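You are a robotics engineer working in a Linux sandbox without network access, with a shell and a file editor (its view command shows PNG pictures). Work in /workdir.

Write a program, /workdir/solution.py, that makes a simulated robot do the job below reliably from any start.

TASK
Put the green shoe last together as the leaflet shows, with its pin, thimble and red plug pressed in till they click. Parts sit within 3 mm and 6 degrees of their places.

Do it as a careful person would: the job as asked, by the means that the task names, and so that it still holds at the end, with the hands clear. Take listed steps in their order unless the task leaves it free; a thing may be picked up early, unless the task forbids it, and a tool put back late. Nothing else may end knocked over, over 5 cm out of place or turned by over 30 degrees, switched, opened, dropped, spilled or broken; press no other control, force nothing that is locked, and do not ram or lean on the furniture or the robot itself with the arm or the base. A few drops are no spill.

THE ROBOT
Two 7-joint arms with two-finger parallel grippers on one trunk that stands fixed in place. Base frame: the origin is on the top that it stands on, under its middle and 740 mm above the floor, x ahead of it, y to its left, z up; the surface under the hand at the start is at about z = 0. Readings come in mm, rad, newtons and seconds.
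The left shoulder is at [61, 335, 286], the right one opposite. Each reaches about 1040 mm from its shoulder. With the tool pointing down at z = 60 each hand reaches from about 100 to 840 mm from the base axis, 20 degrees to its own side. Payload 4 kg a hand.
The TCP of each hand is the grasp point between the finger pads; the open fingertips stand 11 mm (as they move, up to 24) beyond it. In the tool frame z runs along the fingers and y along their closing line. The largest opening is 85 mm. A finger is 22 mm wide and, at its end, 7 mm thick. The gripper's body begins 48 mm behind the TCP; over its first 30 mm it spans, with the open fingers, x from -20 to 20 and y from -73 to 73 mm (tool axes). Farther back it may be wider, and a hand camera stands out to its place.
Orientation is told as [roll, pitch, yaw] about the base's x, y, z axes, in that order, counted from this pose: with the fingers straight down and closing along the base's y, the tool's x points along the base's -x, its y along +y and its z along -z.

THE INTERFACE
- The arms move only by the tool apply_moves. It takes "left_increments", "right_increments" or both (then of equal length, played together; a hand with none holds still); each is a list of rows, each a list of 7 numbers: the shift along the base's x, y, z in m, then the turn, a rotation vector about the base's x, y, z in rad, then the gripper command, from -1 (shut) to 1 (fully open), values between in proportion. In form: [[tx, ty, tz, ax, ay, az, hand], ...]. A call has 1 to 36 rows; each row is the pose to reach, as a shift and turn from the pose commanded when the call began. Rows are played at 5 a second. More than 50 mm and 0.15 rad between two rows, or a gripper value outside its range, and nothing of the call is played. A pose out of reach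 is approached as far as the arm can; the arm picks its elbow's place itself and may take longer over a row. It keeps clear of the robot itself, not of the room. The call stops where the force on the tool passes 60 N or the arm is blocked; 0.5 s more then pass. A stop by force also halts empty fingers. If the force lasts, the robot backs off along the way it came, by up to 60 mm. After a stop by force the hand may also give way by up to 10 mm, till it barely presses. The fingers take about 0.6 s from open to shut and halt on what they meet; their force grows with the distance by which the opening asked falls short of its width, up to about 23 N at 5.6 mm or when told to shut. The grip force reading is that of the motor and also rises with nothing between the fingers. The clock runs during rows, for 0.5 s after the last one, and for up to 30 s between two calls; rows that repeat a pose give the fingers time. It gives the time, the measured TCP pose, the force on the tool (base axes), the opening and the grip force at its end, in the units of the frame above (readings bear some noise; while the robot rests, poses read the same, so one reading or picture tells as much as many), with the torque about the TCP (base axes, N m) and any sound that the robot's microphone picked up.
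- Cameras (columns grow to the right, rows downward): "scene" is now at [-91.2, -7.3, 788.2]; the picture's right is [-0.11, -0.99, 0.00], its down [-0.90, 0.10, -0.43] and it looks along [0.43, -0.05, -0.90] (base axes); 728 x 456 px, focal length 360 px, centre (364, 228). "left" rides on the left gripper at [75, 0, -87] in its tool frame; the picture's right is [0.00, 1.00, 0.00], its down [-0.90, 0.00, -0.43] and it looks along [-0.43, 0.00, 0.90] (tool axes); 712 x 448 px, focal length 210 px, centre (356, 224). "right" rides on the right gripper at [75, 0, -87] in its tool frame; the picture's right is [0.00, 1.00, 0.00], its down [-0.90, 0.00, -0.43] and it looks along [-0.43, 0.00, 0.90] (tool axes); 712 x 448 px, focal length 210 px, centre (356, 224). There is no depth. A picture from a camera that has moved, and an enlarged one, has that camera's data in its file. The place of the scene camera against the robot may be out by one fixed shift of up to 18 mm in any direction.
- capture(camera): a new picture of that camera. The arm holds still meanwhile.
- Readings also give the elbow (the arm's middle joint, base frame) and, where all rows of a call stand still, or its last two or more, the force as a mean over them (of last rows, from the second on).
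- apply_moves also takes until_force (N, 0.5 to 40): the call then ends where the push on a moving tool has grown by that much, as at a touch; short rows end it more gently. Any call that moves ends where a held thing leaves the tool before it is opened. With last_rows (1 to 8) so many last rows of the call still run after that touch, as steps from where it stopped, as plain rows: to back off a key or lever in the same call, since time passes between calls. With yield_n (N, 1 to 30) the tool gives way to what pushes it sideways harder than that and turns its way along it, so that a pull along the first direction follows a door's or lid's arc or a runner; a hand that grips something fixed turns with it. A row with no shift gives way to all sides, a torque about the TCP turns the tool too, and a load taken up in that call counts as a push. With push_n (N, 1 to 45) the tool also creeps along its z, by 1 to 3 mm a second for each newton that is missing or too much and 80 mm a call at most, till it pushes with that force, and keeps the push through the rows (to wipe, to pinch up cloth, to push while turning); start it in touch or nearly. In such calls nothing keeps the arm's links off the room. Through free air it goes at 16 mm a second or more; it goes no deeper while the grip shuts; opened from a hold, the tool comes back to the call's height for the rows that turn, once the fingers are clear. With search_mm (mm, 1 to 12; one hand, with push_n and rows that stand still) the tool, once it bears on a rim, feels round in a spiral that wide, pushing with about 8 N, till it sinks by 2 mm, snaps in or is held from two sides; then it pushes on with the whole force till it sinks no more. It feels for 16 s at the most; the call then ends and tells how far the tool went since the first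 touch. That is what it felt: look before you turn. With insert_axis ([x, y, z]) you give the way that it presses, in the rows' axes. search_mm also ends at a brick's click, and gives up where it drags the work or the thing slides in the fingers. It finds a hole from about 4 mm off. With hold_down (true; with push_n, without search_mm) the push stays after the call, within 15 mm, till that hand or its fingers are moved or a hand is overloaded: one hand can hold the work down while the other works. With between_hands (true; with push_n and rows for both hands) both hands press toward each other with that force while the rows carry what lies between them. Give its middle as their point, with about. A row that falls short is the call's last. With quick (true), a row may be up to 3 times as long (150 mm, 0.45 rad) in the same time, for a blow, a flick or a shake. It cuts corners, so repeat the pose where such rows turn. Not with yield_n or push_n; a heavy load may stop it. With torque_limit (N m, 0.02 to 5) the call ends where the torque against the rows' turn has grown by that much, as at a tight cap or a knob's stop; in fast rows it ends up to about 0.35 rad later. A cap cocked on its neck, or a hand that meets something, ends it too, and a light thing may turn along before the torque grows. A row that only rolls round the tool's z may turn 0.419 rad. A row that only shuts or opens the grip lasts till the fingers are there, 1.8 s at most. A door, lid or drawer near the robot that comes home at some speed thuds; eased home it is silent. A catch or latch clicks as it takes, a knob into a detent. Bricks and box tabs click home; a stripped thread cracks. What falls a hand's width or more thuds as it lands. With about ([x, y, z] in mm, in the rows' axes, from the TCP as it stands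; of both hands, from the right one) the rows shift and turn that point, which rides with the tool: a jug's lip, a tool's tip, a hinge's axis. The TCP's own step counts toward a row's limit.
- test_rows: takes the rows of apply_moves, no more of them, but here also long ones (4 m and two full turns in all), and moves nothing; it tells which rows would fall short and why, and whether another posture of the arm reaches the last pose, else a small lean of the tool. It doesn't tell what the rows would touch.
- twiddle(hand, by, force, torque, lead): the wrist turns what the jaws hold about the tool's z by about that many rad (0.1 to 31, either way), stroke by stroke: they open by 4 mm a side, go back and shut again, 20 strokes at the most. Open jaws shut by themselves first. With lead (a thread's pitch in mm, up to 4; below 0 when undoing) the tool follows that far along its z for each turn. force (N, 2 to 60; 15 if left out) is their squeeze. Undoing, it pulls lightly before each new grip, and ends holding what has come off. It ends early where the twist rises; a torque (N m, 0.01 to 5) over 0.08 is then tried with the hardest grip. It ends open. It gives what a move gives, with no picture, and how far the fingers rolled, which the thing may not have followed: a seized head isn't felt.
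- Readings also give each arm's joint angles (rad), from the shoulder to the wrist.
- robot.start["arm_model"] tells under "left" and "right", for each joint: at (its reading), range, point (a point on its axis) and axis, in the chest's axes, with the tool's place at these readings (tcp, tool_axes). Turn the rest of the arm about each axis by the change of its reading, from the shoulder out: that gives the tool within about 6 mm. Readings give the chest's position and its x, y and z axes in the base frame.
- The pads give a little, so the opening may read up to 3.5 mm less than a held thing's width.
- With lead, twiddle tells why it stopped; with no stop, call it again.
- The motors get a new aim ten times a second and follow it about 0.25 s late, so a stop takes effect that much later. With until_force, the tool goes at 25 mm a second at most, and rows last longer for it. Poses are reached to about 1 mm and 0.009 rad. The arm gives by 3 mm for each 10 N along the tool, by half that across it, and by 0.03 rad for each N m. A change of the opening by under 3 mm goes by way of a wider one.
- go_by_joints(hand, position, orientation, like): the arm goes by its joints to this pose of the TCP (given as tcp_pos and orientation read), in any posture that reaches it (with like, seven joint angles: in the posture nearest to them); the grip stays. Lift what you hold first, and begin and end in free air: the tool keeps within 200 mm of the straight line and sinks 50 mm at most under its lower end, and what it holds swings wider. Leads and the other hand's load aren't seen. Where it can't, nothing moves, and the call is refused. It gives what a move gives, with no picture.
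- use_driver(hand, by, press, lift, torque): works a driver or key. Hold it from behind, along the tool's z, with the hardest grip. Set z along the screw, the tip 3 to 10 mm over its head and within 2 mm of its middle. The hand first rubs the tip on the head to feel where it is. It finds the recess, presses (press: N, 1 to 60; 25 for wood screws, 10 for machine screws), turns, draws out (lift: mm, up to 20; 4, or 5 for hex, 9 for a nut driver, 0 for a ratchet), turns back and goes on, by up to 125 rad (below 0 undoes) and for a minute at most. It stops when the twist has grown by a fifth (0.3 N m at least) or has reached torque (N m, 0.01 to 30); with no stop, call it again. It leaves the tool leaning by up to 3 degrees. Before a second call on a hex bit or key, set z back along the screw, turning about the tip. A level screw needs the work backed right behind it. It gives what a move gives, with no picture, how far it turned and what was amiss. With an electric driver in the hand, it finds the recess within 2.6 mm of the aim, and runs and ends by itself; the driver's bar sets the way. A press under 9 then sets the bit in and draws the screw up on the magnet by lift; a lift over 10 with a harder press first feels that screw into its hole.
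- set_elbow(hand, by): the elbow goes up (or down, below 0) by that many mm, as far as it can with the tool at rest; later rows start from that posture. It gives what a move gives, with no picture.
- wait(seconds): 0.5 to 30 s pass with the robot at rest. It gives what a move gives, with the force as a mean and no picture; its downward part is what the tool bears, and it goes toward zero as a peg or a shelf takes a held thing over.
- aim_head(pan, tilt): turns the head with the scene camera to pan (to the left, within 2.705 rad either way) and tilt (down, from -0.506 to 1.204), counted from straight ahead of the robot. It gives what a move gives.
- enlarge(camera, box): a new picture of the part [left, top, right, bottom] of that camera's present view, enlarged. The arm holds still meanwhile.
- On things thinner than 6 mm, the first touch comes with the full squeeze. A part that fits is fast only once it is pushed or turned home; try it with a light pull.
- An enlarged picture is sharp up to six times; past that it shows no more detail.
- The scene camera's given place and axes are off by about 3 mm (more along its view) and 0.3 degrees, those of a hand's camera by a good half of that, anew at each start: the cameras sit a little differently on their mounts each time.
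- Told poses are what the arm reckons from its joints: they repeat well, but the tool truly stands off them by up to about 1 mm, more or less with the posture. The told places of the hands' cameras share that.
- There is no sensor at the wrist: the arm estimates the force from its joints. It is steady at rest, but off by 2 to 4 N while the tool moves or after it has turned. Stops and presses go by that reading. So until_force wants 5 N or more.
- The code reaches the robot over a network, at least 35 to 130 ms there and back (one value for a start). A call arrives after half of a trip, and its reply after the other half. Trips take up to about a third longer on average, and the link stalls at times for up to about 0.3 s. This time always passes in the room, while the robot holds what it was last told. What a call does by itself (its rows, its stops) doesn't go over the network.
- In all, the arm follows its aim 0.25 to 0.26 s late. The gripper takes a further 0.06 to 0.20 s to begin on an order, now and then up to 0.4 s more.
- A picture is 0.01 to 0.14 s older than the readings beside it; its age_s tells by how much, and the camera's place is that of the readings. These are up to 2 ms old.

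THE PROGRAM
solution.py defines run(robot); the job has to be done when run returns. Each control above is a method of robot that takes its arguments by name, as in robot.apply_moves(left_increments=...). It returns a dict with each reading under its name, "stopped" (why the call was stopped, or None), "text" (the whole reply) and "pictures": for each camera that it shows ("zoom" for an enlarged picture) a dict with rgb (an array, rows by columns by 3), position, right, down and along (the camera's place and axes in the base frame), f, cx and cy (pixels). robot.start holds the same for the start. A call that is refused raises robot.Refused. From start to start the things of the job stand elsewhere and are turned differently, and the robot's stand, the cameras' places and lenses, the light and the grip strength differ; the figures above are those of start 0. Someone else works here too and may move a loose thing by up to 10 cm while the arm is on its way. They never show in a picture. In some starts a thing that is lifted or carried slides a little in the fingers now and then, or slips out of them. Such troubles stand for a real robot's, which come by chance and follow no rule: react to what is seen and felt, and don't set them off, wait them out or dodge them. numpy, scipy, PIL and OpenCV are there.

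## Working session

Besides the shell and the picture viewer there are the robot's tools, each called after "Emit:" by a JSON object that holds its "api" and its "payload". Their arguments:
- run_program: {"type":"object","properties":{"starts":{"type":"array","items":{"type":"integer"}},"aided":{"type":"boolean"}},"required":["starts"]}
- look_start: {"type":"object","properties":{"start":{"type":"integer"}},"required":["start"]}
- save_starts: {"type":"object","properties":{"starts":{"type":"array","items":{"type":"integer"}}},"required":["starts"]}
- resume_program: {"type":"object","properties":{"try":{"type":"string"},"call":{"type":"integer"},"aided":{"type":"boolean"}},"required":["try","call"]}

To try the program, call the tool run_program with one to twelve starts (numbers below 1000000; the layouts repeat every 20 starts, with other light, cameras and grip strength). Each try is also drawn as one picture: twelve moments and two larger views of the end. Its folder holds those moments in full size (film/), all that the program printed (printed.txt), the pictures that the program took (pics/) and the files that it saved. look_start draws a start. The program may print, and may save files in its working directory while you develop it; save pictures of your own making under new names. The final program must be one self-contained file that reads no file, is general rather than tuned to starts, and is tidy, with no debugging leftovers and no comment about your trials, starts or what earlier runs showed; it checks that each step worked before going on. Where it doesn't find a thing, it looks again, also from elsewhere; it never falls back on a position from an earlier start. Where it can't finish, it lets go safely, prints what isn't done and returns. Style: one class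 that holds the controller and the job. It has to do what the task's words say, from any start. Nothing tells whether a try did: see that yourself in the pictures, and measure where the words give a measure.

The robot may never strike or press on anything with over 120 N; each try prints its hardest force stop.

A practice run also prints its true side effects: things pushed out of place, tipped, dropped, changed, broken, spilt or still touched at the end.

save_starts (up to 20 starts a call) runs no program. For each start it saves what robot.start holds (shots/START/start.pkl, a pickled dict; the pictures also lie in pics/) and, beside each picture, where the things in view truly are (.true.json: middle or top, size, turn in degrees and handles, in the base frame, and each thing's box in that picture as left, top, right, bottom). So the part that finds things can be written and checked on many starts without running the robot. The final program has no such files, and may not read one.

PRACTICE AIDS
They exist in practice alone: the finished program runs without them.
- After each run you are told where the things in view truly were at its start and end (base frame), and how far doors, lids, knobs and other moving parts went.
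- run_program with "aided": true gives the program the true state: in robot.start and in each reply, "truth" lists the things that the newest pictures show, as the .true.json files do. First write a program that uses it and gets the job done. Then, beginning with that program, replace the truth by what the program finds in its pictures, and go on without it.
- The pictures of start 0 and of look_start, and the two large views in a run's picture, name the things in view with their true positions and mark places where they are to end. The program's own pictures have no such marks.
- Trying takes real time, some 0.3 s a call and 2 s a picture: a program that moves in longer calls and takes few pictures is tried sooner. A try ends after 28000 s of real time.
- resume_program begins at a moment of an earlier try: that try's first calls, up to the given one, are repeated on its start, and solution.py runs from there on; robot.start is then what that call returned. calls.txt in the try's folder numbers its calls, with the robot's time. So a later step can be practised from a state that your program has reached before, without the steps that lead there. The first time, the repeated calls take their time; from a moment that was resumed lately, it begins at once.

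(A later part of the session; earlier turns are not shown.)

```bash
cd /workdir/src; ls -la; wc -l geo.py parts.py arm.py job.py dbg.py; cat mk.sh; cat geo.py
```

```text
total 228
drwxr-xr-x 2 agent agent  4096 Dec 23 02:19 .
drwxr-xr-x 8 agent agent  4096 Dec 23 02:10 ..
-rw-r--r-- 1 agent agent  9702 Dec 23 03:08 arm.py
-rw-r--r-- 1 agent agent  4077 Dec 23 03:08 dbg.py
-rw-r--r-- 1 agent agent 15837 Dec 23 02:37 geo.py
-rw-r--r-- 1 agent agent 39530 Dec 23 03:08 job.py
-rwxr-xr-x 1 agent agent   250 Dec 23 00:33 mk.sh
-rw-r--r-- 1 agent agent   783 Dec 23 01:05 off.py
-rw-r--r-- 1 agent agent  2035 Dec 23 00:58 padfit.py
-rw-r--r-- 1 agent agent  9692 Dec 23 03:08 parts.py
-rw-r--r-- 1 agent agent  1718 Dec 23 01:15 plan0.py
-rw-r--r-- 1 agent agent  2556 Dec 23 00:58 prof.py
-rw-r--r-- 1 agent agent  1514 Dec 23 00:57 sh.py
-rw-r--r-- 1 agent agent 78838 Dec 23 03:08 sol.py
-rw-r--r-- 1 agent agent   918 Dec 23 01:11 t2.py
-rw-r--r-- 1 agent agent  1377 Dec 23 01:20 t3.py
-rw-r--r-- 1 agent agent   572 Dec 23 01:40 t4.py
-rw-r--r-- 1 agent agent   956 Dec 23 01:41 t5.py
-rw-r--r-- 1 agent agent  1629 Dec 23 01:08 t_scan.py
-rw-r--r-- 1 agent agent  1215 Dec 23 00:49 x1.py
-rw-r--r-- 1 agent agent  1486 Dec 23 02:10 x2.py
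-rw-r--r-- 1 agent agent  1287 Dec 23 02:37 x3.py
  349 geo.py
  160 parts.py
  183 arm.py
  742 job.py
   55 dbg.py
 1489 total
#!/bin/sh
# mk.sh [final]
cd /workdir/src
if [ "$1" = final ]; then cat geo.py parts.py arm.py job.py > ../solution.py; else cat geo.py parts.py arm.py job.py dbg.py > ../solution.py; fi
cat geo.py parts.py arm.py job.py dbg.py > /workdir/src/sol.py
"""Puts the green shoe last together: heel part, instep block, pin, thimble and plug, in the leaflet's order.

Things are found by matching models of them to the edges in the pictures. Lengths are in mm, poses are 4 x 4 matrices.
"""
from functools import cache
from itertools import product
from types import SimpleNamespace

import cv2
import numpy as np
from scipy.spatial import cKDTree
from scipy.spatial.transform import Rotation

UP = np.array([0.0, 0.0, 1.0])


# ---------------------------------------------------------------- geometry

def length(v):
    return np.linalg.norm(v, axis=-1)


def unit(v):
    return np.asarray(v, float) / np.maximum(length(v), 1e-12)[..., None]


def rot(vector):
    return Rotation.from_rotvec(np.array(vector, float)).as_matrix()


def rotvec(matrix):
    return Rotation.from_matrix(matrix[:3, :3]).as_rotvec()


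def frame(position=(0, 0, 0), turn=0.0):
    """A pose from a position and a rotation matrix or a yaw."""
    out = np.eye(4)
    out[:3, :3] = turn if np.ndim(turn) else rot([0, 0, turn])
    out[:3, 3] = position
    return out


def inverse(pose):
    return frame(-pose[:3, :3].T @ pose[:3, 3], pose[:3, :3].T)


def carry(pose, points):
    """Points moved by a pose or by each of a stack of poses."""
    if pose.ndim == 2:
        return np.asarray(points, float) @ pose[:3, :3].T + pose[:3, 3]
    return np.asarray(points, float) @ pose[:, :3, :3].transpose(0, 2, 1) + pose[:, None, :3, 3]


def shifted(pose, shift):
    return frame(pose[:3, 3] + shift, pose[:3, :3])


def carry_about(pose, pivot, turn, shift):
    """The pose turned by a rotation vector about one of its own points, then shifted."""
    centre = carry(pose, pivot)
    return frame(centre + shift - rot(turn) @ centre, rot(turn)) @ pose


def yaw_of(matrix):
    return np.arctan2(matrix[1, 0] - matrix[0, 1], matrix[0, 0] + matrix[1, 1])


def wrap(angle):
    return (angle + np.pi) % (2 * np.pi) - np.pi


def turns(count):
    return np.arange(count) * 2 * np.pi / count


# ---------------------------------------------------------------- shapes

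def circle(x, y, radius, z, count=24):
    return np.c_[x + radius * np.cos(turns(count)), y + radius * np.sin(turns(count)), np.full(count, float(z))]


def box(low, high):
    (a, b, c), (d, e, f) = low, high
    return [[(a, b, z), (d, b, z), (d, e, z), (a, e, z)] for z in (c, f)]


def turned(profile, centre=(0, 0), count=32):
    return [circle(*centre, radius, z, count) for radius, z in profile]


def surface_points(triangles, spacing):
    """Points spread evenly over the triangles."""
    points = []
    for a, b, c in triangles:
        n, m = (int(max(length(u), length(v)) / spacing * 1.5) + 2 for u, v in ((b - a, c - a), (c - b, c - b)))
        s, t = np.linspace(0, 1, n)[:, None, None], np.linspace(0, 1, m)[None, :, None]
        points.append((a + s * (b - a + t * (c - b))).reshape(-1, 3))
    points = np.vstack(points)
    return points[np.unique((points / spacing).round(), axis=0, return_index=True)[1]]


def make_shape(solids, lines=(), unsure=None, smooth=None, spacing=None):
    """A mesh from stacks of rings, with lines drawn on it.

    unsure picks the edge points that do not show, smooth the creases that are really rounded.
    """
    points, faces, drawn = [], [], []
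    for rings in solids:
        count, size = np.shape(rings)[:2]
        index = len(points) + np.arange(count * size).reshape(count, size)
        points.extend(np.reshape(rings, (-1, 3)))
        after = np.roll(index, -1, 1)
        mesh = [np.stack([index[:-1], after[:-1], after[1:]], -1), np.stack([index[:-1], after[1:], index[1:]], -1)]
        for end in (index[0][::-1], index[-1]):
            a, b = end[:size // 2], end[::-1][:size // 2]
            mesh += [np.stack([a[:-1], a[1:], b[1:]], -1), np.stack([a[:-1], b[1:], b[:-1]], -1)]
        mesh = np.vstack([m.reshape(-1, 3) for m in mesh])
        faces.append(mesh if np.linalg.det(np.array(points)[mesh]).sum() > 0 else mesh[:, ::-1])
    for line in lines:
        index = len(points) + np.arange(len(line))
        points.extend(line)
        drawn.extend(zip(index[:-1], index[1:]))
    points = np.array(points, float)
    _, first, same = np.unique(points.round(5), axis=0, return_index=True, return_inverse=True)
    faces = first[same.ravel()][np.vstack(faces)]
    a, b, c = points[faces].transpose(1, 0, 2)
    normals = np.cross(b - a, c - a)
    faces, normals = faces[length(normals) > 1e-6], unit(normals[length(normals) > 1e-6])
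    neighbours = {}
    for number, face in enumerate(faces):
        for k in range(3):
            neighbours.setdefault(tuple(sorted((face[k], face[k - 1]))), []).append(number)
    edges = np.array(list(neighbours) + drawn)
    sides = np.array([(f[0], f[-1]) for f in neighbours.values()] + [(-1, -1)] * len(drawn))
    sharp = np.sum(normals[sides[:, 0]] * normals[sides[:, 1]], 1) < 0.83
    if smooth:
        sharp &= ~smooth(points[edges].mean(1))
    corners = points[np.unique(faces)]
    middle = (corners.min(0) + corners.max(0)) / 2
    cloud = surface_points(points[faces], spacing) if spacing else corners
    return SimpleNamespace(triangles=points[faces], normals=normals, edges=points[edges], sides=sides, sharp=sharp,
                           drawn=sides[:, 0] < 0, unsure=unsure, corners=corners, middle=middle, cloud=cloud,
                           radius=length(corners - middle).max(), few=cloud[::len(cloud) // 60 + 1])


def distance(shape, one, other):
    """How far a shape's points move from one pose to the other."""
    return length(carry(one, shape.few) - carry(other, shape.few)).max()


def top_over(cloud, points):
    """The height of a cloud's top over each of the points; zero beside it."""
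    nearest = cKDTree(cloud[:, :2]).query(points[..., :2], k=12, distance_upper_bound=2.3)[1]
    return np.append(cloud[:, 2], 0)[nearest].max(-1)


def facing(shape, eye):
    return np.sum((eye - shape.triangles[:, 0]) * shape.normals, 1) > 0


def covered(shape, eye, points):
    """Which of the points the shape hides from the eye."""
    front = facing(shape, eye)
    a, b, c = (shape.triangles[front] - eye).transpose(1, 0, 2)
    sight = points - eye
    inside = (sight @ np.cross(a, b).T < 0) & (sight @ np.cross(b, c).T < 0) & (sight @ np.cross(c, a).T < 0)
    ray, face = np.nonzero(inside)
    normals = shape.normals[front][face]
    share = np.sum(a[face] * normals, 1) / np.minimum(np.sum(sight[ray] * normals, 1), -1e-9)
    out = np.zeros(len(points), bool)
    out[ray[(1 - share) * length(sight[ray]) > 1.2]] = True
    return out


def contour(shape, pose, eye, spacing, screens=()):
    """Points along the edges seen from the eye, and their directions. screens are (shape, pose) pairs in the way."""
    own_eye = carry(inverse(pose), eye)
    one, two = facing(shape, own_eye)[shape.sides.T]
    chosen = np.nonzero(shape.drawn | (one != two) | (one & two & shape.sharp))[0]
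    a, b = shape.edges[chosen].transpose(1, 0, 2)
    ends = np.cumsum(length(b - a) * np.where(shape.drawn[chosen], 2.0, 1.0))
    marks = np.arange(spacing / 2, ends[-1], spacing)
    which, starts = np.searchsorted(ends, marks), np.r_[0, ends[:-1]]
    points = a[which] + (b - a)[which] * ((marks - starts[which]) / (ends - starts)[which])[:, None]
    seen = ~covered(shape, own_eye, points)
    if shape.unsure:
        seen &= ~shape.unsure(points) | shape.drawn[chosen][which]
    points = carry(pose, points)
    for other, place in screens:
        seen &= ~covered(other, carry(inverse(place), eye), carry(inverse(place), points))
    return points[seen], unit(b - a)[which][seen] @ pose[:3, :3].T


# ---------------------------------------------------------------- pictures

def camera_pose(picture):
    axes = np.array([picture["right"], picture["down"], picture["along"]], float).T
    return frame(picture["position"], Rotation.from_matrix(axes).as_matrix())


def make_view(picture, shift=0.0, grey=0.0):
    """A picture with its pinhole camera, whose told place is corrected by shift; tints count from that of grey."""
    pose = shifted(camera_pose(picture), shift)
    rgb = np.ascontiguousarray(picture["rgb"])
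    r, g, b = cv2.GaussianBlur(rgb.astype(np.float32), (0, 0), 0.9).transpose(2, 0, 1)
    return SimpleNamespace(pose=pose, eye=pose[:3, 3], f=picture["f"], centre=np.array([picture["cx"], picture["cy"]]),
                           size=np.array(rgb.shape[1::-1]), rgb=rgb,
                           tones=np.dstack([(r + g + b) / 3, 2 * (g - b), 1.5 * (r - g)]),
                           tints=np.log(np.dstack([r + 3, b + 3]) / (g[..., None] + 3)) - grey)


def project(view, points):
    p = carry(inverse(view.pose), points)
    return view.centre + view.f * p[..., :2] / np.maximum(p[..., 2:], 1e-3)


def grain(view, point):
    """The size of a pixel at this point."""
    return max((point - view.eye) @ view.pose[:3, 2], 1.0) / view.f


def rays(view, pixels):
    p = (np.asarray(pixels, float) - view.centre) / view.f
    return np.concatenate([p, np.ones_like(p[..., :1])], -1) @ view.pose[:3, :3].T


def in_picture(view, pixels, margin=0):
    return np.all((pixels > margin) & (pixels < view.size - margin), -1)


def sample(image, pixels):
    grid = np.asarray(pixels - 0.5, np.float32)
    return cv2.remap(image, grid[..., 0], grid[..., 1], cv2.INTER_LINEAR, borderMode=cv2.BORDER_REPLICATE)


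def indices(view, pixels):
    """The rows and columns of the pixels, kept inside the picture."""
    return tuple(np.clip(pixels[..., k], 0, view.size[k] - 1).astype(int) for k in (1, 0))


def tint_mask(view, tint):
    return length(view.tints - tint[:2]) < tint[2]


def has_tint(view, shape, pose, tint):
    """Whether enough of a shape shows in this tint."""
    pixels = project(view, carry(pose, shape.few))
    return np.sum(tint_mask(view, tint)[indices(view, pixels)] & in_picture(view, pixels)) > 0.08 * len(pixels)


def hidden(shape, pose, view, points):
    """Which of very many points a shape hides in the view."""
    outline, pixels = project(view, carry(pose, shape.corners)), project(view, points)
    out = np.all((pixels > outline.min(0)) & (pixels < outline.max(0)), 1)
    out[out] = covered(shape, carry(inverse(pose), view.eye), carry(inverse(pose), points[out]))
    return out


def widened(image, pixels):
    return cv2.dilate(image.astype(np.float32), np.ones((2 * round(pixels) + 1,) * 2, np.uint8))


def edge_maps(view, slack):
    """For each of eight directions: how clear an edge runs that way within about slack pixels."""
    x, y = (cv2.Sobel(view.tones, cv2.CV_32F, *order) / (4 * view.tones[..., :1] + 56) for order in ((1, 0), (0, 1)))
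    strength = np.clip((np.sqrt(np.sum(x * x + y * y, 2)) - 0.03) / 0.1, 0, 1)
    double = np.arctan2(-2 * np.sum(x * y, 2), np.sum(y * y - x * x, 2))
    maps = [widened(strength * np.maximum(np.cos(double - np.float32(angle)), 0), 0.7 * slack) for angle in turns(8)]
    return np.array([cv2.GaussianBlur(one, (0, 0), 0.5 * slack) for one in maps])


def scan(shape, tint, view, rests, spots, slack):
    """The poses, best first, in which a shape looks most like the picture: one of the rests, set on one of the spots."""
    pixel = grain(view, spots.mean(0))
    maps, mask = edge_maps(view, slack / pixel), tint_mask(view, tint)
    near = widened(mask, 0.6 * shape.radius / pixel) * widened(maps.max(0), 0.6 * shape.radius / pixel)
    pixels = project(view, spots + carry(rests[0], shape.middle))
    spots = spots[in_picture(view, pixels) & (near[indices(view, pixels)] > 0.5)]
    cells = (spots[:, :2] // 110) @ (1, 1000)
    found = []
    for cell in np.unique(cells):
        here = spots[cells == cell]
        centre = here.mean(0)
        for rest in rests:
            points, directions = contour(shape, shifted(rest, centre), view.eye, shape.radius / 9)
            along = project(view, points + directions) - project(view, points)
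            bins = np.round(np.arctan2(along[:, 1], along[:, 0]) * 8 / np.pi).astype(int) % 8
            kept = here
            for step, count in ((5, len(here) // 25 + 8), (1, 8)):
                pixels = project(view, kept[:, None] + points[::step] - centre)
                scores = np.where(in_picture(view, pixels), maps[(bins[::step], *indices(view, pixels))], 0.4).mean(1)
                order = np.argsort(-scores)[:count]
                kept, scores = kept[order], scores[order]
            scores += 0.5 * mask[indices(view, project(view, kept[:, None] + carry(rest, shape.few)))].mean(1)
            found.append((scores.max(), shifted(rest, kept[scores.argmax()])))
    poses = []
    for _, pose in sorted(found, key=lambda one: -one[0])[:200]:
        if all(distance(shape, pose, other) > 0.5 * shape.radius for other in poses):
            poses.append(pose)
    return poses


def nearest_edges(view, points, directions, span):
    """For each edge point: the plane through the eye and the picture's edge within span pixels, and its strength."""
    pixels = project(view, points)
    along = unit(project(view, points + 0.1 * directions) - pixels)
    across = np.c_[-along[:, 1], along[:, 0]]
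    steps = np.arange(-np.ceil(span) - 2, np.ceil(span) + 3)
    line = pixels[:, None] + steps[None, :, None] * across[:, None]
    profile = sum(sample(view.tones, line + k * along[:, None]) for k in (-3, -1.5, 0, 1.5, 3)) / 5
    slope = length(profile[:, 2:] - profile[:, :-2]) / (profile[..., :1].mean(1) + 14)
    peak = (slope[:, 1:-1] >= slope[:, 2:]) & (slope[:, 1:-1] >= slope[:, :-2])
    merit = np.sqrt(slope[:, 1:-1]) * peak * np.exp(-1.2 * (steps[2:-2] / span) ** 2)
    best, rows = merit.argmax(1), np.arange(len(points))
    before, top, after = (slope[rows, best + k] for k in range(3))
    shift = steps[2:-2][best] + np.clip(0.5 * (before - after) / np.minimum(before - 2 * top + after, -1e-6), -1, 1)
    found = pixels + shift[:, None] * across
    strength = np.clip((top - 0.022) / 0.07, 0, 1) * (merit[rows, best] > 0) * in_picture(view, found, 3)
    return unit(np.cross(rays(view, found), rays(view, found + along))), strength


def fit(shape, view, prior, spread, reach, screens=(), start=None, pivot=None):
    """Move a shape till its edges lie on those in the view; give its pose and the share of its edges found.

    spread is the doubt about the prior pose, along and about the base's axes, at the pivot or the shape's middle.
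    Edges are looked for within reach of the start pose, or else of the prior one.
    """
    stiffness, share = np.diag(np.asarray(spread, float) ** -2), 0.0
    pose, pivot = prior if start is None else start, shape.middle if pivot is None else pivot
    for near in np.r_[reach, np.geomspace(reach, 0.7, 4 + int(2 * np.log2(max(reach, 1)))), 0.7]:
        centre = carry(pose, pivot)
        points, directions = contour(shape, pose, view.eye, shape.radius / 45, screens)
        seen, pixel = in_picture(view, project(view, points), 4), grain(view, centre)
        if seen.sum() < 12:
            return pose, 0.0
        points = points[seen]
        planes, strength = nearest_edges(view, points, directions[seen], max(2.5, near / pixel))
        miss = np.sum(planes * (points - view.eye), 1)
        weight = strength / (1 + (miss / max(0.35 * near, pixel)) ** 2) ** 2 / (0.5 + 3 * pixel) ** 2
        slopes = np.c_[planes, np.cross(points - centre, planes)]
        pull = stiffness @ np.r_[centre - carry(prior, pivot), rotvec(pose @ inverse(prior))] + slopes.T @ (weight * miss)
        step = -np.linalg.solve(stiffness + slopes.T @ (slopes * weight[:, None]), pull)
        pose = carry_about(pose, pivot, step[3:], step[:3])
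        share = np.mean(np.minimum(1, 3 * strength) * (abs(miss) < 0.3 + pixel))
    return pose, share


def best_of(fits):
    return max(fits, key=lambda one: one[1])
```

```bash
cd /workdir/src; cat parts.py; cat arm.py
```

```text
# ---------------------------------------------------------------- the things of the job

# The three green parts share one frame: x from the joint toward the toe, y from the dovetail's middle, z from the sole.
# Each row is a cross-section of the whole last: x, middle y, height and eight half-widths from the sole up.
SECTIONS = np.array([
    [-109.0, 5.2, 48.0, 3.3, 5.3, 6.6, 6.5, 5.5, 5.0, 4.5, 4.1],
    [-107.5, 5.6, 57.6, 8.3, 10.3, 11.7, 11.4, 10.1, 8.8, 7.1, 6.3],
    [-104.0, 5.6, 67.4, 14.5, 16.1, 17.7, 17.4, 15.9, 13.5, 10.4, 9.5],
    [-98.0, 5.6, 74.5, 20.6, 21.9, 23.6, 23.2, 21.8, 18.4, 13.7, 11.9],
    [-90.0, 5.5, 78.0, 24.6, 26.0, 28.1, 27.5, 26.0, 21.9, 16.4, 13.9],
    [-78.0, 5.5, 78.1, 26.5, 28.2, 30.3, 29.9, 28.2, 23.8, 17.6, 14.7],
    [-64.0, 4.7, 78.0, 26.1, 27.6, 29.8, 29.5, 27.7, 23.4, 17.1, 14.3],
    [-48.0, 2.3, 78.0, 24.5, 25.9, 28.0, 27.6, 26.0, 21.8, 15.7, 13.1],
    [-32.0, 0.2, 78.0, 23.1, 24.4, 26.4, 26.0, 24.5, 20.4, 14.6, 12.1],
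    [-22.0, -0.5, 75.3, 23.0, 24.3, 26.2, 25.9, 24.1, 20.2, 14.5, 14.1],
    [-11.0, -0.3, 70.9, 24.0, 25.4, 27.5, 26.8, 24.6, 20.6, 14.7, 14.0],
    [0.0, 0.5, 65.0, 25.5, 27.4, 29.5, 28.3, 25.4, 20.8, 15.1, 14.0],
    [11.0, 1.6, 58.9, 27.7, 29.9, 31.8, 29.8, 25.5, 20.6, 15.2, 14.2],
    [22.0, 3.0, 52.6, 29.5, 32.0, 33.7, 30.6, 25.0, 20.5, 16.1, 15.0],
    [33.0, 5.0, 46.9, 31.7, 34.6, 36.2, 31.9, 24.5, 20.7, 18.0, 16.4],
    [44.0, 6.6, 42.2, 33.5, 36.5, 37.8, 32.2, 22.9, 20.7, 18.8, 16.2],
    [56.0, 6.9, 39.5, 34.0, 36.7, 37.7, 31.7, 21.2, 19.3, 17.5, 14.3],
    [70.0, 7.8, 34.6, 32.9, 35.5, 35.6, 30.3, 17.1, 14.6, 12.2, 9.0],
    [84.0, 9.1, 30.6, 28.9, 31.4, 31.7, 27.3, 13.7, 10.9, 8.2, 5.2],
    [96.0, 10.3, 29.0, 22.8, 25.4, 26.8, 23.2, 12.7, 10.2, 7.5, 4.6],
    [105.0, 11.4, 27.4, 16.5, 19.3, 21.1, 18.8, 11.7, 9.1, 6.5, 3.7],
    [112.0, 12.2, 24.2, 10.0, 12.2, 14.0, 13.7, 8.5, 7.0, 5.1, 2.8],
    [116.0, 12.7, 20.8, 5.2, 6.8, 8.1, 8.6, 5.7, 4.9, 3.9, 2.3],
    [118.0, 13.1, 18.9, 0.5, 1.6, 2.6, 3.1, 2.5, 2.2, 2.0, 1.4],
])
SEAT, HEEL_WALL, TOE_STEP = 36.0, -32.0, 44.0
PIN_HOLE, THIMBLE_HOLE, PLUG_HOLE = (21.05, 0.0), (-79.8, 5.6), (-50.8, 6.6)
FORE, HEEL, INSTEP = "last forepart", "last heel part", "instep block"
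PIN, THIMBLE, PLUG = "lock pin", "steel thimble", "size plug"
LEAFLET, BIN, HOLDER = "leaflet", "parts bin", "fittings holder"
BLOCKS, FITTINGS, FIXTURES = (FORE, HEEL, INSTEP), (PIN, THIMBLE, PLUG), (LEAFLET, BIN, HOLDER)


def loft(back, front, low=0.0, high=np.inf, ends=(0.0, 0.0)):
    """The rings of the last between two sections and two heights; ends shifts the first and the last ring."""
    rings = []
    for x, y, top, *widths in SECTIONS[(SECTIONS[:, 0] >= back) & (SECTIONS[:, 0] <= front)]:
        k = min(1.0, top / 42)
        levels = np.array([0, 3 * k, 12 * k, 24 * k, SEAT * k, (SEAT * k + top - 2 * k) / 2, top - 2 * k, top])
        z = np.clip(levels, low, high)
        w = np.interp(z, levels, widths)
        x += ends[0] * (x == back) + ends[1] * (x == front)
        rings.append(np.c_[np.full(16, x), np.r_[y - w, y + w[::-1]], np.r_[z, z[::-1]]])
    return rings


def rim(centre, radius, z=None):
    """The closed edge of a round hole; with no height given it lies on the last's top."""
    ring = circle(*centre, radius, z or 0)
    if z is None:
        ring[:, 2] = np.interp(ring[:, 0], SECTIONS[:, 0], SECTIONS[:, 2])
    return np.vstack([ring, ring[:1]])


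def dovetail(z, inset):
    return [(0.5, inset - 7.95, z), (inset - 18, inset - 13, z), (inset - 18, 13 - inset, z), (0.5, 7.95 - inset, z)]


def rounded(points):
    return (points[:, 0] > 46) | (points[:, 0] < -90)


FORE_BODY = loft(0, TOE_STEP, high=SEAT, ends=(0, 0.43)) + loft(TOE_STEP, 200, ends=(0.43, 0))
HEEL_BACK = loft(-200, HEEL_WALL, ends=(0, -0.2))
INSTEP_BODY = loft(HEEL_WALL, TOE_STEP, low=SEAT, ends=(0, 0.15))
DOWEL = turned([(3, SEAT), (3, 43.3), (1.5, 45)], (-8.95, 0), 12)
HEEL_HOLES = [rim(THIMBLE_HOLE, 7.2), rim(PLUG_HOLE, 7.2)]
SLOT = [(-0.15, -8.4, 0), (-0.15, -8.4, SEAT), (-18.1, -13.4, SEAT),
        (-18.1, 13.4, SEAT), (-0.15, 8.4, SEAT), (-0.15, 8.4, 0)]
SHAPES = {
    FORE: make_shape([FORE_BODY, [dovetail(0, 0), dovetail(33.5, 0), dovetail(SEAT, 1.85)], DOWEL],
                     [rim(PIN_HOLE, 3.2, SEAT)], lambda p: (abs(p[:, 0]) < 0.6) & (abs(p[:, 1]) < 5.5), rounded, 2.5),
    HEEL: make_shape([HEEL_BACK + loft(HEEL_WALL, 0, high=SEAT, ends=(-0.2, -0.15))], HEEL_HOLES + [SLOT],
                     lambda p: (p[:, 0] > -1) & (abs(p[:, 1]) < 8.3), rounded, 2.5),
    INSTEP: make_shape([INSTEP_BODY], [rim(PIN_HOLE, 7.7)], spacing=2.5),
    PIN: make_shape([turned([(2.35, 0), (3, 0.65), (3, 24), (6.5, 24), (6.5, 33), (5.75, 33.9)])], spacing=1.5),
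    THIMBLE: make_shape([turned([(6, 0), (7, 0.95), (7, 30), (9.05, 30), (8.7, 31.95)])], [rim((0, 0), 4.9, 31.95)],
                        spacing=1.5),
    PLUG: make_shape([turned([(6.1, 0), (7, 0.95), (7, 12.1), (6.25, 13)])], spacing=1.5),
    LEAFLET: make_shape([[[(0, y, 1), (1.5, y, 0), (154.5, y, 264), (153, y, 265)] for y in (-210, 210)]], spacing=6),
    BIN: make_shape([box((-117.5, -75, 0), (117.5, 75, 125))], spacing=6),
    HOLDER: make_shape([box((-66, -24, 0), (66, 24, 16))], [rim((0, 0), 7.5, 16)], spacing=3),
}
# The last as it looks with one, two and all three of its blocks in place.
STAGES = [
    SHAPES[FORE],
    make_shape([HEEL_BACK + loft(HEEL_WALL, -1, high=SEAT, ends=(-0.2, 0)) + FORE_BODY, DOWEL],
               HEEL_HOLES + [SLOT, rim(PIN_HOLE, 3.2, SEAT)], None, rounded, 2.5),
    make_shape([loft(-200, 200)], HEEL_HOLES + [rim(PIN_HOLE, 7.7)], None, rounded, 2.5),
]
# A seated instep block lies flush with the last: only its hole is sure to show.
SEATED = {**SHAPES, INSTEP: make_shape([INSTEP_BODY], [rim(PIN_HOLE, 7.7)], lambda p: p[:, 2] > 0, spacing=2.5)}
# Each part's place in the last's frame, and how far above that it begins to enter.
PLACES = {HEEL: ((0, 0, 0), 36.0), INSTEP: ((0, 0, 0), 9.0), PIN: ((*PIN_HOLE, 24.0), 24.0),
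          THIMBLE: ((*THIMBLE_HOLE, 48.0), 30.0), PLUG: ((*PLUG_HOLE, 67.5), 10.5)}
MOUTHS = {HEEL: (-5, 0, SEAT), INSTEP: (-9, 0, SEAT), PIN: (*PIN_HOLE, 53),
          THIMBLE: (*THIMBLE_HOLE, 78), PLUG: (*PLUG_HOLE, 78)}
PRESS_POINTS = {HEEL: (-40, 1, 78), INSTEP: (-24, 0, 76.5), PIN: (23.5, 0, 58),
                THIMBLE: (*THIMBLE_HOLE, 80), PLUG: (*PLUG_HOLE, 80.5)}
# What points down, in a part's own frame, when it has fallen over.
FALLEN = {HEEL: [(0.09, 0.97, 0.21), (-0.03, -0.98, 0.2), (0.8, 0, 0.61), (0, 0, 1), (1, 0, 0), (-1, 0, 0)],
          INSTEP: [(0.46, 0, 0.89), (0.17, -0.92, 0.36), (-0.05, 0.96, 0.28), (-1, 0, 0)],
          PIN: [(1, 0, -0.165), (0, 0, 1)], THIMBLE: [(1, 0, -0.07), (0, 0, 1)], PLUG: [(1, 0, 0)]}
# How far a block may lean, to the side and lengthwise, and still settle on its sole.
LEANS = {HEEL: (0.44, 0.8), INSTEP: (0.8, 1.05)}
# Red and blue against green, as logarithms counted from the table's, and how far from that a pixel may be.
TINTS = {**dict.fromkeys(BLOCKS, (-0.08, -0.29, 0.14)), PIN: (0.27, -1.0, 0.5), THIMBLE: (0, 0, 0.17),
         PLUG: (1.15, -0.15, 0.55), LEAFLET: (0.05, -0.06, 0.12), BIN: (-0.45, 0.6, 0.3), HOLDER: (0, 0, 0.12)}
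# The leaflet's stand, and the walls of the corner in which the bin stands.
BEHIND_LEAFLET = make_shape([[[(0, y, 0), (193, y, 0), (193, y, 265), (153, y, 265)] for y in (-210, 210)]], spacing=10)
WALLS = make_shape([box((140, -250, 0), (141, 1200, 700)), box((-700, -251, 0), (140, -250, 700))], spacing=20)


def resting(shape, pose, level=0.0, sight=UP):
    """The pose moved along the line of sight till the shape rests on that level."""
    return shifted(pose, (level - carry(pose, shape.corners)[:, 2].min()) * sight / sight[2])


def slack_for(shape):
    """The step in which places are tried for a shape."""
    return float(np.clip(shape.radius / 12, 1.5, 6))


def laid(shape, down):
    """The pose in which a shape rests with this direction of its own pointing down, its middle over the origin."""
    turn = rot(unit(np.cross(UP, down) + (0, 1e-9, 0)) * np.arccos(-unit(down)[2]))
    return resting(shape, frame(turn=turn) @ frame(-shape.middle))


def rests(name, shape, disorder):
    """The poses in which to look for a thing: upright (0), fallen over (1) or caught askew (2)."""
    yaws = wrap(turns(int(np.pi * shape.radius / slack_for(shape) / (1 + disorder / 2))))
    yaws = yaws[abs(yaws) < {LEAFLET: 0.65, BIN: 1.6, HOLDER: 1.6}.get(name, 4)]
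    if disorder < 2:
        downs = FALLEN.get(name, []) if disorder else [-UP]
    else:
        downs = [rot(side * UP) @ rot([0, -lean, 0]) @ -UP for lean in (0.2, 0.55, 0.95, 1.35, 1.9, 2.5)
                 for side in turns(1 if name in FITTINGS else int(3 + 10 * np.sin(lean)))]
    return [frame(turn=yaw) @ laid(shape, down) for down in downs
            for yaw in (yaws[:1] if name in FITTINGS and not down[0] else yaws)]


def leavings(name):
    """The poses in which a part may be left on the table, the price of each, and the pose in which it then settles."""
    shape = SHAPES[name]
    upright = laid(shape, -UP)
    ways = [(upright, 0.0, upright)] + [(laid(shape, down), 3.0, laid(shape, down)) for down in FALLEN.get(name, [])]
    if name in FITTINGS:
        ways += [(pose @ frame(turn=np.pi), price, pose @ frame(turn=np.pi)) for pose, price, _ in ways[1:2]]
    if name == PLUG:
        ways += [(shifted(upright, height * UP), height / 3, upright) for height in (4.5, 6, 8)]
    for (axis, lean), share in product(zip(np.eye(3), LEANS.get(name, ())), (0.5, -0.5, 1, -1)):
        ways.append((laid(shape, rot(axis * lean * share) @ -UP), 4 * abs(share), upright))
    return ways


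# ---------------------------------------------------------------- the robot

SHOULDERS = {"left": np.array([61.0, 335.0, 286.0]), "right": np.array([61.0, -335.0, 286.0])}
SIDES = {"left": 1, "right": -1}
UPPER_ARM, FOREARM, WRIST, WIDEST = 421.0, 314.0, 310.0, 85.0
DOWN = np.diag([-1.0, 1.0, -1.0])
ROBOT = make_shape([turned([(50, 0), (50, 40)]), box((-120, -30, 80), (75, 30, 100)),
                    [circle(0, 0, 22, 40), circle(-5, 0, 22, 100), circle(-110, 0, 22, 650)],
                    turned([(30, 650), (90, 700), (90, 830)], (-110, 0)),
                    *(turned([(52, 0), (52, 330)], shoulder[:2]) for shoulder in SHOULDERS.values())], spacing=6)


def tool_pose(position, yaw, pitch=0.0):
    return frame(position, rot([0, 0, yaw]) @ rot([0, pitch, 0]) @ DOWN)


PARKS = {"left": tool_pose((330, 430, 330), np.pi), "right": tool_pose((330, -400, 330), np.pi)}
LOOKOUTS = [*PARKS.items()] + [(hand, tool_pose((x, side * y, 330), side * yaw))
                               for x, y, yaw in ((330, 250, np.pi / 2), (300, 110, np.pi), (380, 460, -2.2))
                               for hand, side in SIDES.items()]


def fingertip(opening):
    """How far the fingertips stand beyond the TCP."""
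    return np.sqrt(57.1 ** 2 - (opening / 2 - 4.9) ** 2) - 32


def pad_shape(opening):
    """The light faces that the two fingers turn to the hand's camera."""
    t, w = fingertip(opening), opening / 2
    return make_shape([box((10.99, y, t - 36.95), (11, y + 5, t - 3)) for y in (w + 1.85, -w - 6.85)])


def finger_shape(opening):
    """All of the gripper that its own camera sees."""
    t, w = fingertip(opening), opening / 2
    levels = [(12, w, w + 13, t + 0.5), (12, w, w + 14, t - 36), (16, w, w + 33, t - 37), (20, 5, 73, -80)]
    return make_shape([[[(-x, s * a, z), (x, s * a, z), (x, s * b, z), (-x, s * b, z)] for x, a, b, z in levels]
                       for s in (-1, 1)] + [box((-17, -35, -80), (17, 35, -49))])


def hand_balls(opening):
    """The hand as balls (x, y, z, radius) in the tool's frame."""
    t, w = fingertip(opening), opening / 2
    half = [(x, w + 3.5, t - z, 3.5) for x in (-7.5, 0, 7.5) for z in (3.5, 10, 18, 26, 34)]
    half += [(x, w + 3.5, t - 1.5, 0.5) for x in (-10.5, 10.5)]
    half += [(x, w + 7, t - z, 6) for x in (-5, 5) for z in (12, 22, 32)]
    half += [(x, w + 17 + k * (31 - 0.7 * w), t - 50 - 42 * k, 15) for x in (-5, 5) for k in (0, 0.5, 1)]
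    half += [(x, w + 8 + k * (5 - w), t - 44 + k * (-18 - t), 6) for x in (-13, 13) for k in (0, 0.5)]
    half += [(x, y, -58, 10) for x in (-10, 10) for y in (8, 28)] + [(0, 20, -82, 25), (35, 26, -153, 24), (58, 26, -153, 24)]
    whole = [(0, 0, -z, 40) for z in (115, 150, 185, 220, 255)] + [(0, 0, -WRIST, 55), (58, 0, -153, 24)]
    whole += [(81, 0, -102, 22), (52, 0, -108, 16), (-36, 0, -104, 23)]
    return np.vstack([half, np.array(half) * (1, -1, 1, 1), whole])


def posture(hand, poses):
    """For a stack of tool poses, with the elbow up: the slack to the arm's limits, the last joint's twist, the elbow."""
    along, across = poses[:, :3, 2], poses[:, :3, 1]
    wrist = poses[:, :3, 3] - WRIST * along
    arm = wrist - SHOULDERS[hand]
    reach, out = length(arm), unit(arm)
    bend = np.arccos(np.clip((FOREARM ** 2 + reach ** 2 - UPPER_ARM ** 2) / (2 * FOREARM * reach), -1, 1))[:, None]
    forearm = out * np.cos(bend) - unit(UP - out * out[:, 2:]) * np.sin(bend)
    hinge = np.cross(along, forearm)
    twist = np.arctan2(np.sum(np.cross(across, hinge) * along, 1), np.sum(hinge * across, 1))
    flex = np.arccos(np.clip(np.sum(forearm * along, 1), -1, 1))
    own_side = 230 + np.minimum(SIDES[hand] * wrist[:, 1], SIDES[hand] * poses[:, 1, 3])
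    slack = np.min([reach - 249, 720 - reach, length(arm[:, :2]) - 170, 300 * (flex - 0.3), 300 * (1.95 - flex), own_side], 0)
    return slack, twist, wrist - FOREARM * forearm


def tree(points):
    return cKDTree(points, leafsize=48, balanced_tree=False, compact_nodes=False)


def as_balls(points):
    return np.pad(points, ((0, 0), (0, 1)))


def gap(obstacles, poses, balls, enough=40):
    """For a stack of poses: how near the balls come to the points in the tree."""
    distances = obstacles.query(carry(poses, balls[:, :3]), distance_upper_bound=enough + balls[:, 3].max())[0]
    return np.minimum((distances - balls[:, 3]).min(1), enough)


def forearm_gap(obstacles, hand, poses):
    wrist, elbow = poses[:, :3, 3] - WRIST * poses[:, :3, 2], posture(hand, poses)[2]
    centres = wrist[:, None] + np.linspace(0.2, 0.8, 4)[:, None] * (elbow - wrist)[:, None]
    return obstacles.query(centres, distance_upper_bound=100)[0].min(1) - 58


def lowest(poses, balls):
    return (carry(poses, balls[:, :3])[..., 2] - balls[:, 3]).min(1)


def raised(poses, height):
    out = np.array(poses)
    out[..., 2, 3] += height
    return out


def drawn_back(tools, height):
    """Tool poses moved up in the plane of their finger pads."""
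    out, across = np.array(tools), tools[..., :3, 1]
    out[..., :3, 3] += height * unit(UP - across * across[..., 2:])
    return out


def between(start, end, step, yaw=None):
    """Evenly spaced tool poses after start and up to end; yaw is the turn about the vertical on the way."""
    first, last = (yaw_of(pose[:3, :3] @ DOWN) for pose in (start, end))
    yaw = wrap(last - first) if yaw is None else yaw
    a, b = (rotvec(pose[:3, :3] @ DOWN @ rot([0, 0, -y])) for pose, y in ((start, first), (end, last)))
    count = int(max(length(end[:3, 3] - start[:3, 3]) / step, (abs(yaw) + length(b - a)) / 0.12)) + 1
    k = np.arange(1, count + 1)[:, None] / count
    out = start + k[..., None] * (end - start)
    out[:, :3, :3] = rot(a + k * (b - a)) @ rot((first + k * yaw) * UP) @ DOWN
    return out


def effort(hand, tools, opening, room):
    """How awkward it is to come down to each of these tool poses; infinite where it cannot be done."""
    cost = np.full(len(tools), np.inf)
    slack, twist, _ = posture(hand, tools)
    slack = np.minimum(slack, posture(hand, raised(tools, 100))[0])
    good = slack > 0
    if good.any():
        balls, tools, slack, twist = hand_balls(opening), tools[good], slack[good], abs(twist[good])
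        free = np.min([gap(room, drawn_back(tools, height), balls) for height in (0, 20, 45, 75, 105)], 0)
        free = np.minimum(free, forearm_gap(room, hand, tools))
        cost[good] = (np.maximum(0, 40 - slack) / 30 + 0.15 * twist + 2 * np.maximum(0, twist - 2.5)
                      + length(tools[:, :2, 3] - SHOULDERS[hand][:2]) / 500
                      + 1.5 * np.arccos(np.minimum(-tools[:, 2, 2], 1)) + 3 * abs(tools[:, 2, 1])
                      + np.where(free > 3, 8 * np.exp(-np.maximum(free, 0) / 8), np.inf))
    return cost


def opening_for(width):
    return min(WIDEST, width + (30 if width > 40 else 18))


def presses(name):
    """The tool's poses, in the last's frame, in which the shut fingertips touch a part that is home."""
    yaws = (np.pi / 2, -np.pi / 2) if name == PIN else turns(12)
    return np.array([tool_pose(PRESS_POINTS[name] + (fingertip(0) - 1) * UP, yaw) for yaw in yaws])


# Where a part can be pinched without being squeezed out. Each row: the point between the pads; the turn that brings the
# closing line there from the part's y; the width; how far that point lies from a leaning pad's middle line, and behind
# the fingertips; the range of leans in degrees; the price.
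ACROSS, ALONG, ENDWISE = (0, 0, 0), (0, 0, np.pi / 2), (np.pi / 2, 0, 0)
PINCHES = {
    FORE: [((48, 6.7, 12), ACROSS, 75.5, 3, 7, (0, 45), 0)],
    HEEL: [((-63, 4.6, 22), (0, 0, -0.04), 59, 0, 6, (0, 0), 0), ((-63, 4.6, 22), (0, 0, -0.04), 59, 0, 2, (15, 180), 0),
           ((-70.5, 5, 47), ALONG, 77, 5, 6, (0, 90), 2), ((-62, 4.5, 39), ENDWISE, 78, 0, 6, (0, 180), 3)],
    INSTEP: [((-19, -0.4, 40), ACROSS, 48.5, 9, 2, (0, 45), 0), ((-12, -0.3, 40), ACROSS, 49, 9, 2, (45, 75), 1),
             ((-8, 0.7, 38), ACROSS, 51.5, 0, 6, (90, 180), 1), ((6, 3, 39.5), ALONG, 76, 7, 2, (0, 0), 2),
             ((6, 3, 39.5), ALONG, 76, 3, 5, (30, 180), 2)],
    PIN: [((0, 0, 29), ACROSS, 13, 8, 3, (0, 45), 0), ((0, 0, 24), ACROSS, 13, -3.5, 0, (45, 45), 1),
          ((0, 0, 27), ACROSS, 13, 0, 4, (90, 90), 1), ((0, 0, 12), ACROSS, 6, 6, 0, (135, 135), 1),
          ((0, 0, 31), ACROSS, 13, 0, 0, (180, 180), 1), ((0, 0, 17), ENDWISE, 34, 5, 1.5, (0, 30), 3)],
    THIMBLE: [((0, 0, 28.5), ACROSS, 18, 8, 3, (0, 45), 0), ((0, 0, 22), ACROSS, 18, -1, 0, (45, 45), 1),
              ((0, 0, 24), ACROSS, 18, 0, 5, (90, 90), 1), ((0, 0, 20), ACROSS, 14, 2.5, 0, (135, 135), 1),
              ((0, 0, 20), ACROSS, 14, 0, 0, (180, 180), 1), ((0, 0, 16), ENDWISE, 32, 5, 4, (0, 30), 3)],
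    PLUG: [((0, 0, 9), ACROSS, 14, 8, 3, (0, 45), 0), ((0, 0, 5), ACROSS, 14, -2.5, 0, (45, 45), 1),
           ((0, 0, 6.5), ACROSS, 14, 0, 5, (90, 90), 1), ((0, 0, 6.5), ENDWISE, 13, 5, 4, (0, 30), 3)],
}


@cache
def holds(name):
    """The ways to hold a part, each with the part's pose in the tool's frame."""
    ways, body = [], tree(SHAPES[name].cloud)
    for point, turn, width, edge, depth, (least, most), price in PINCHES[name]:
        leans = [lean for lean in range(-165, 181, 15) if least <= abs(lean) <= most]
        for yaw, lean in product((0, np.pi) if name in BLOCKS else (0,), np.radians(leans)):
            tool = frame(point, rot(turn)) @ tool_pose((0, 0, 0), yaw, lean)
            tool = tool @ frame((edge * np.sign(lean), 0, depth - fingertip(width)))
            if gap(body, tool[None], hand_balls(opening_for(width)))[0] > 1.2:
                ways.append(SimpleNamespace(name=name, held=inverse(tool), width=width, price=price))
    return ways
```

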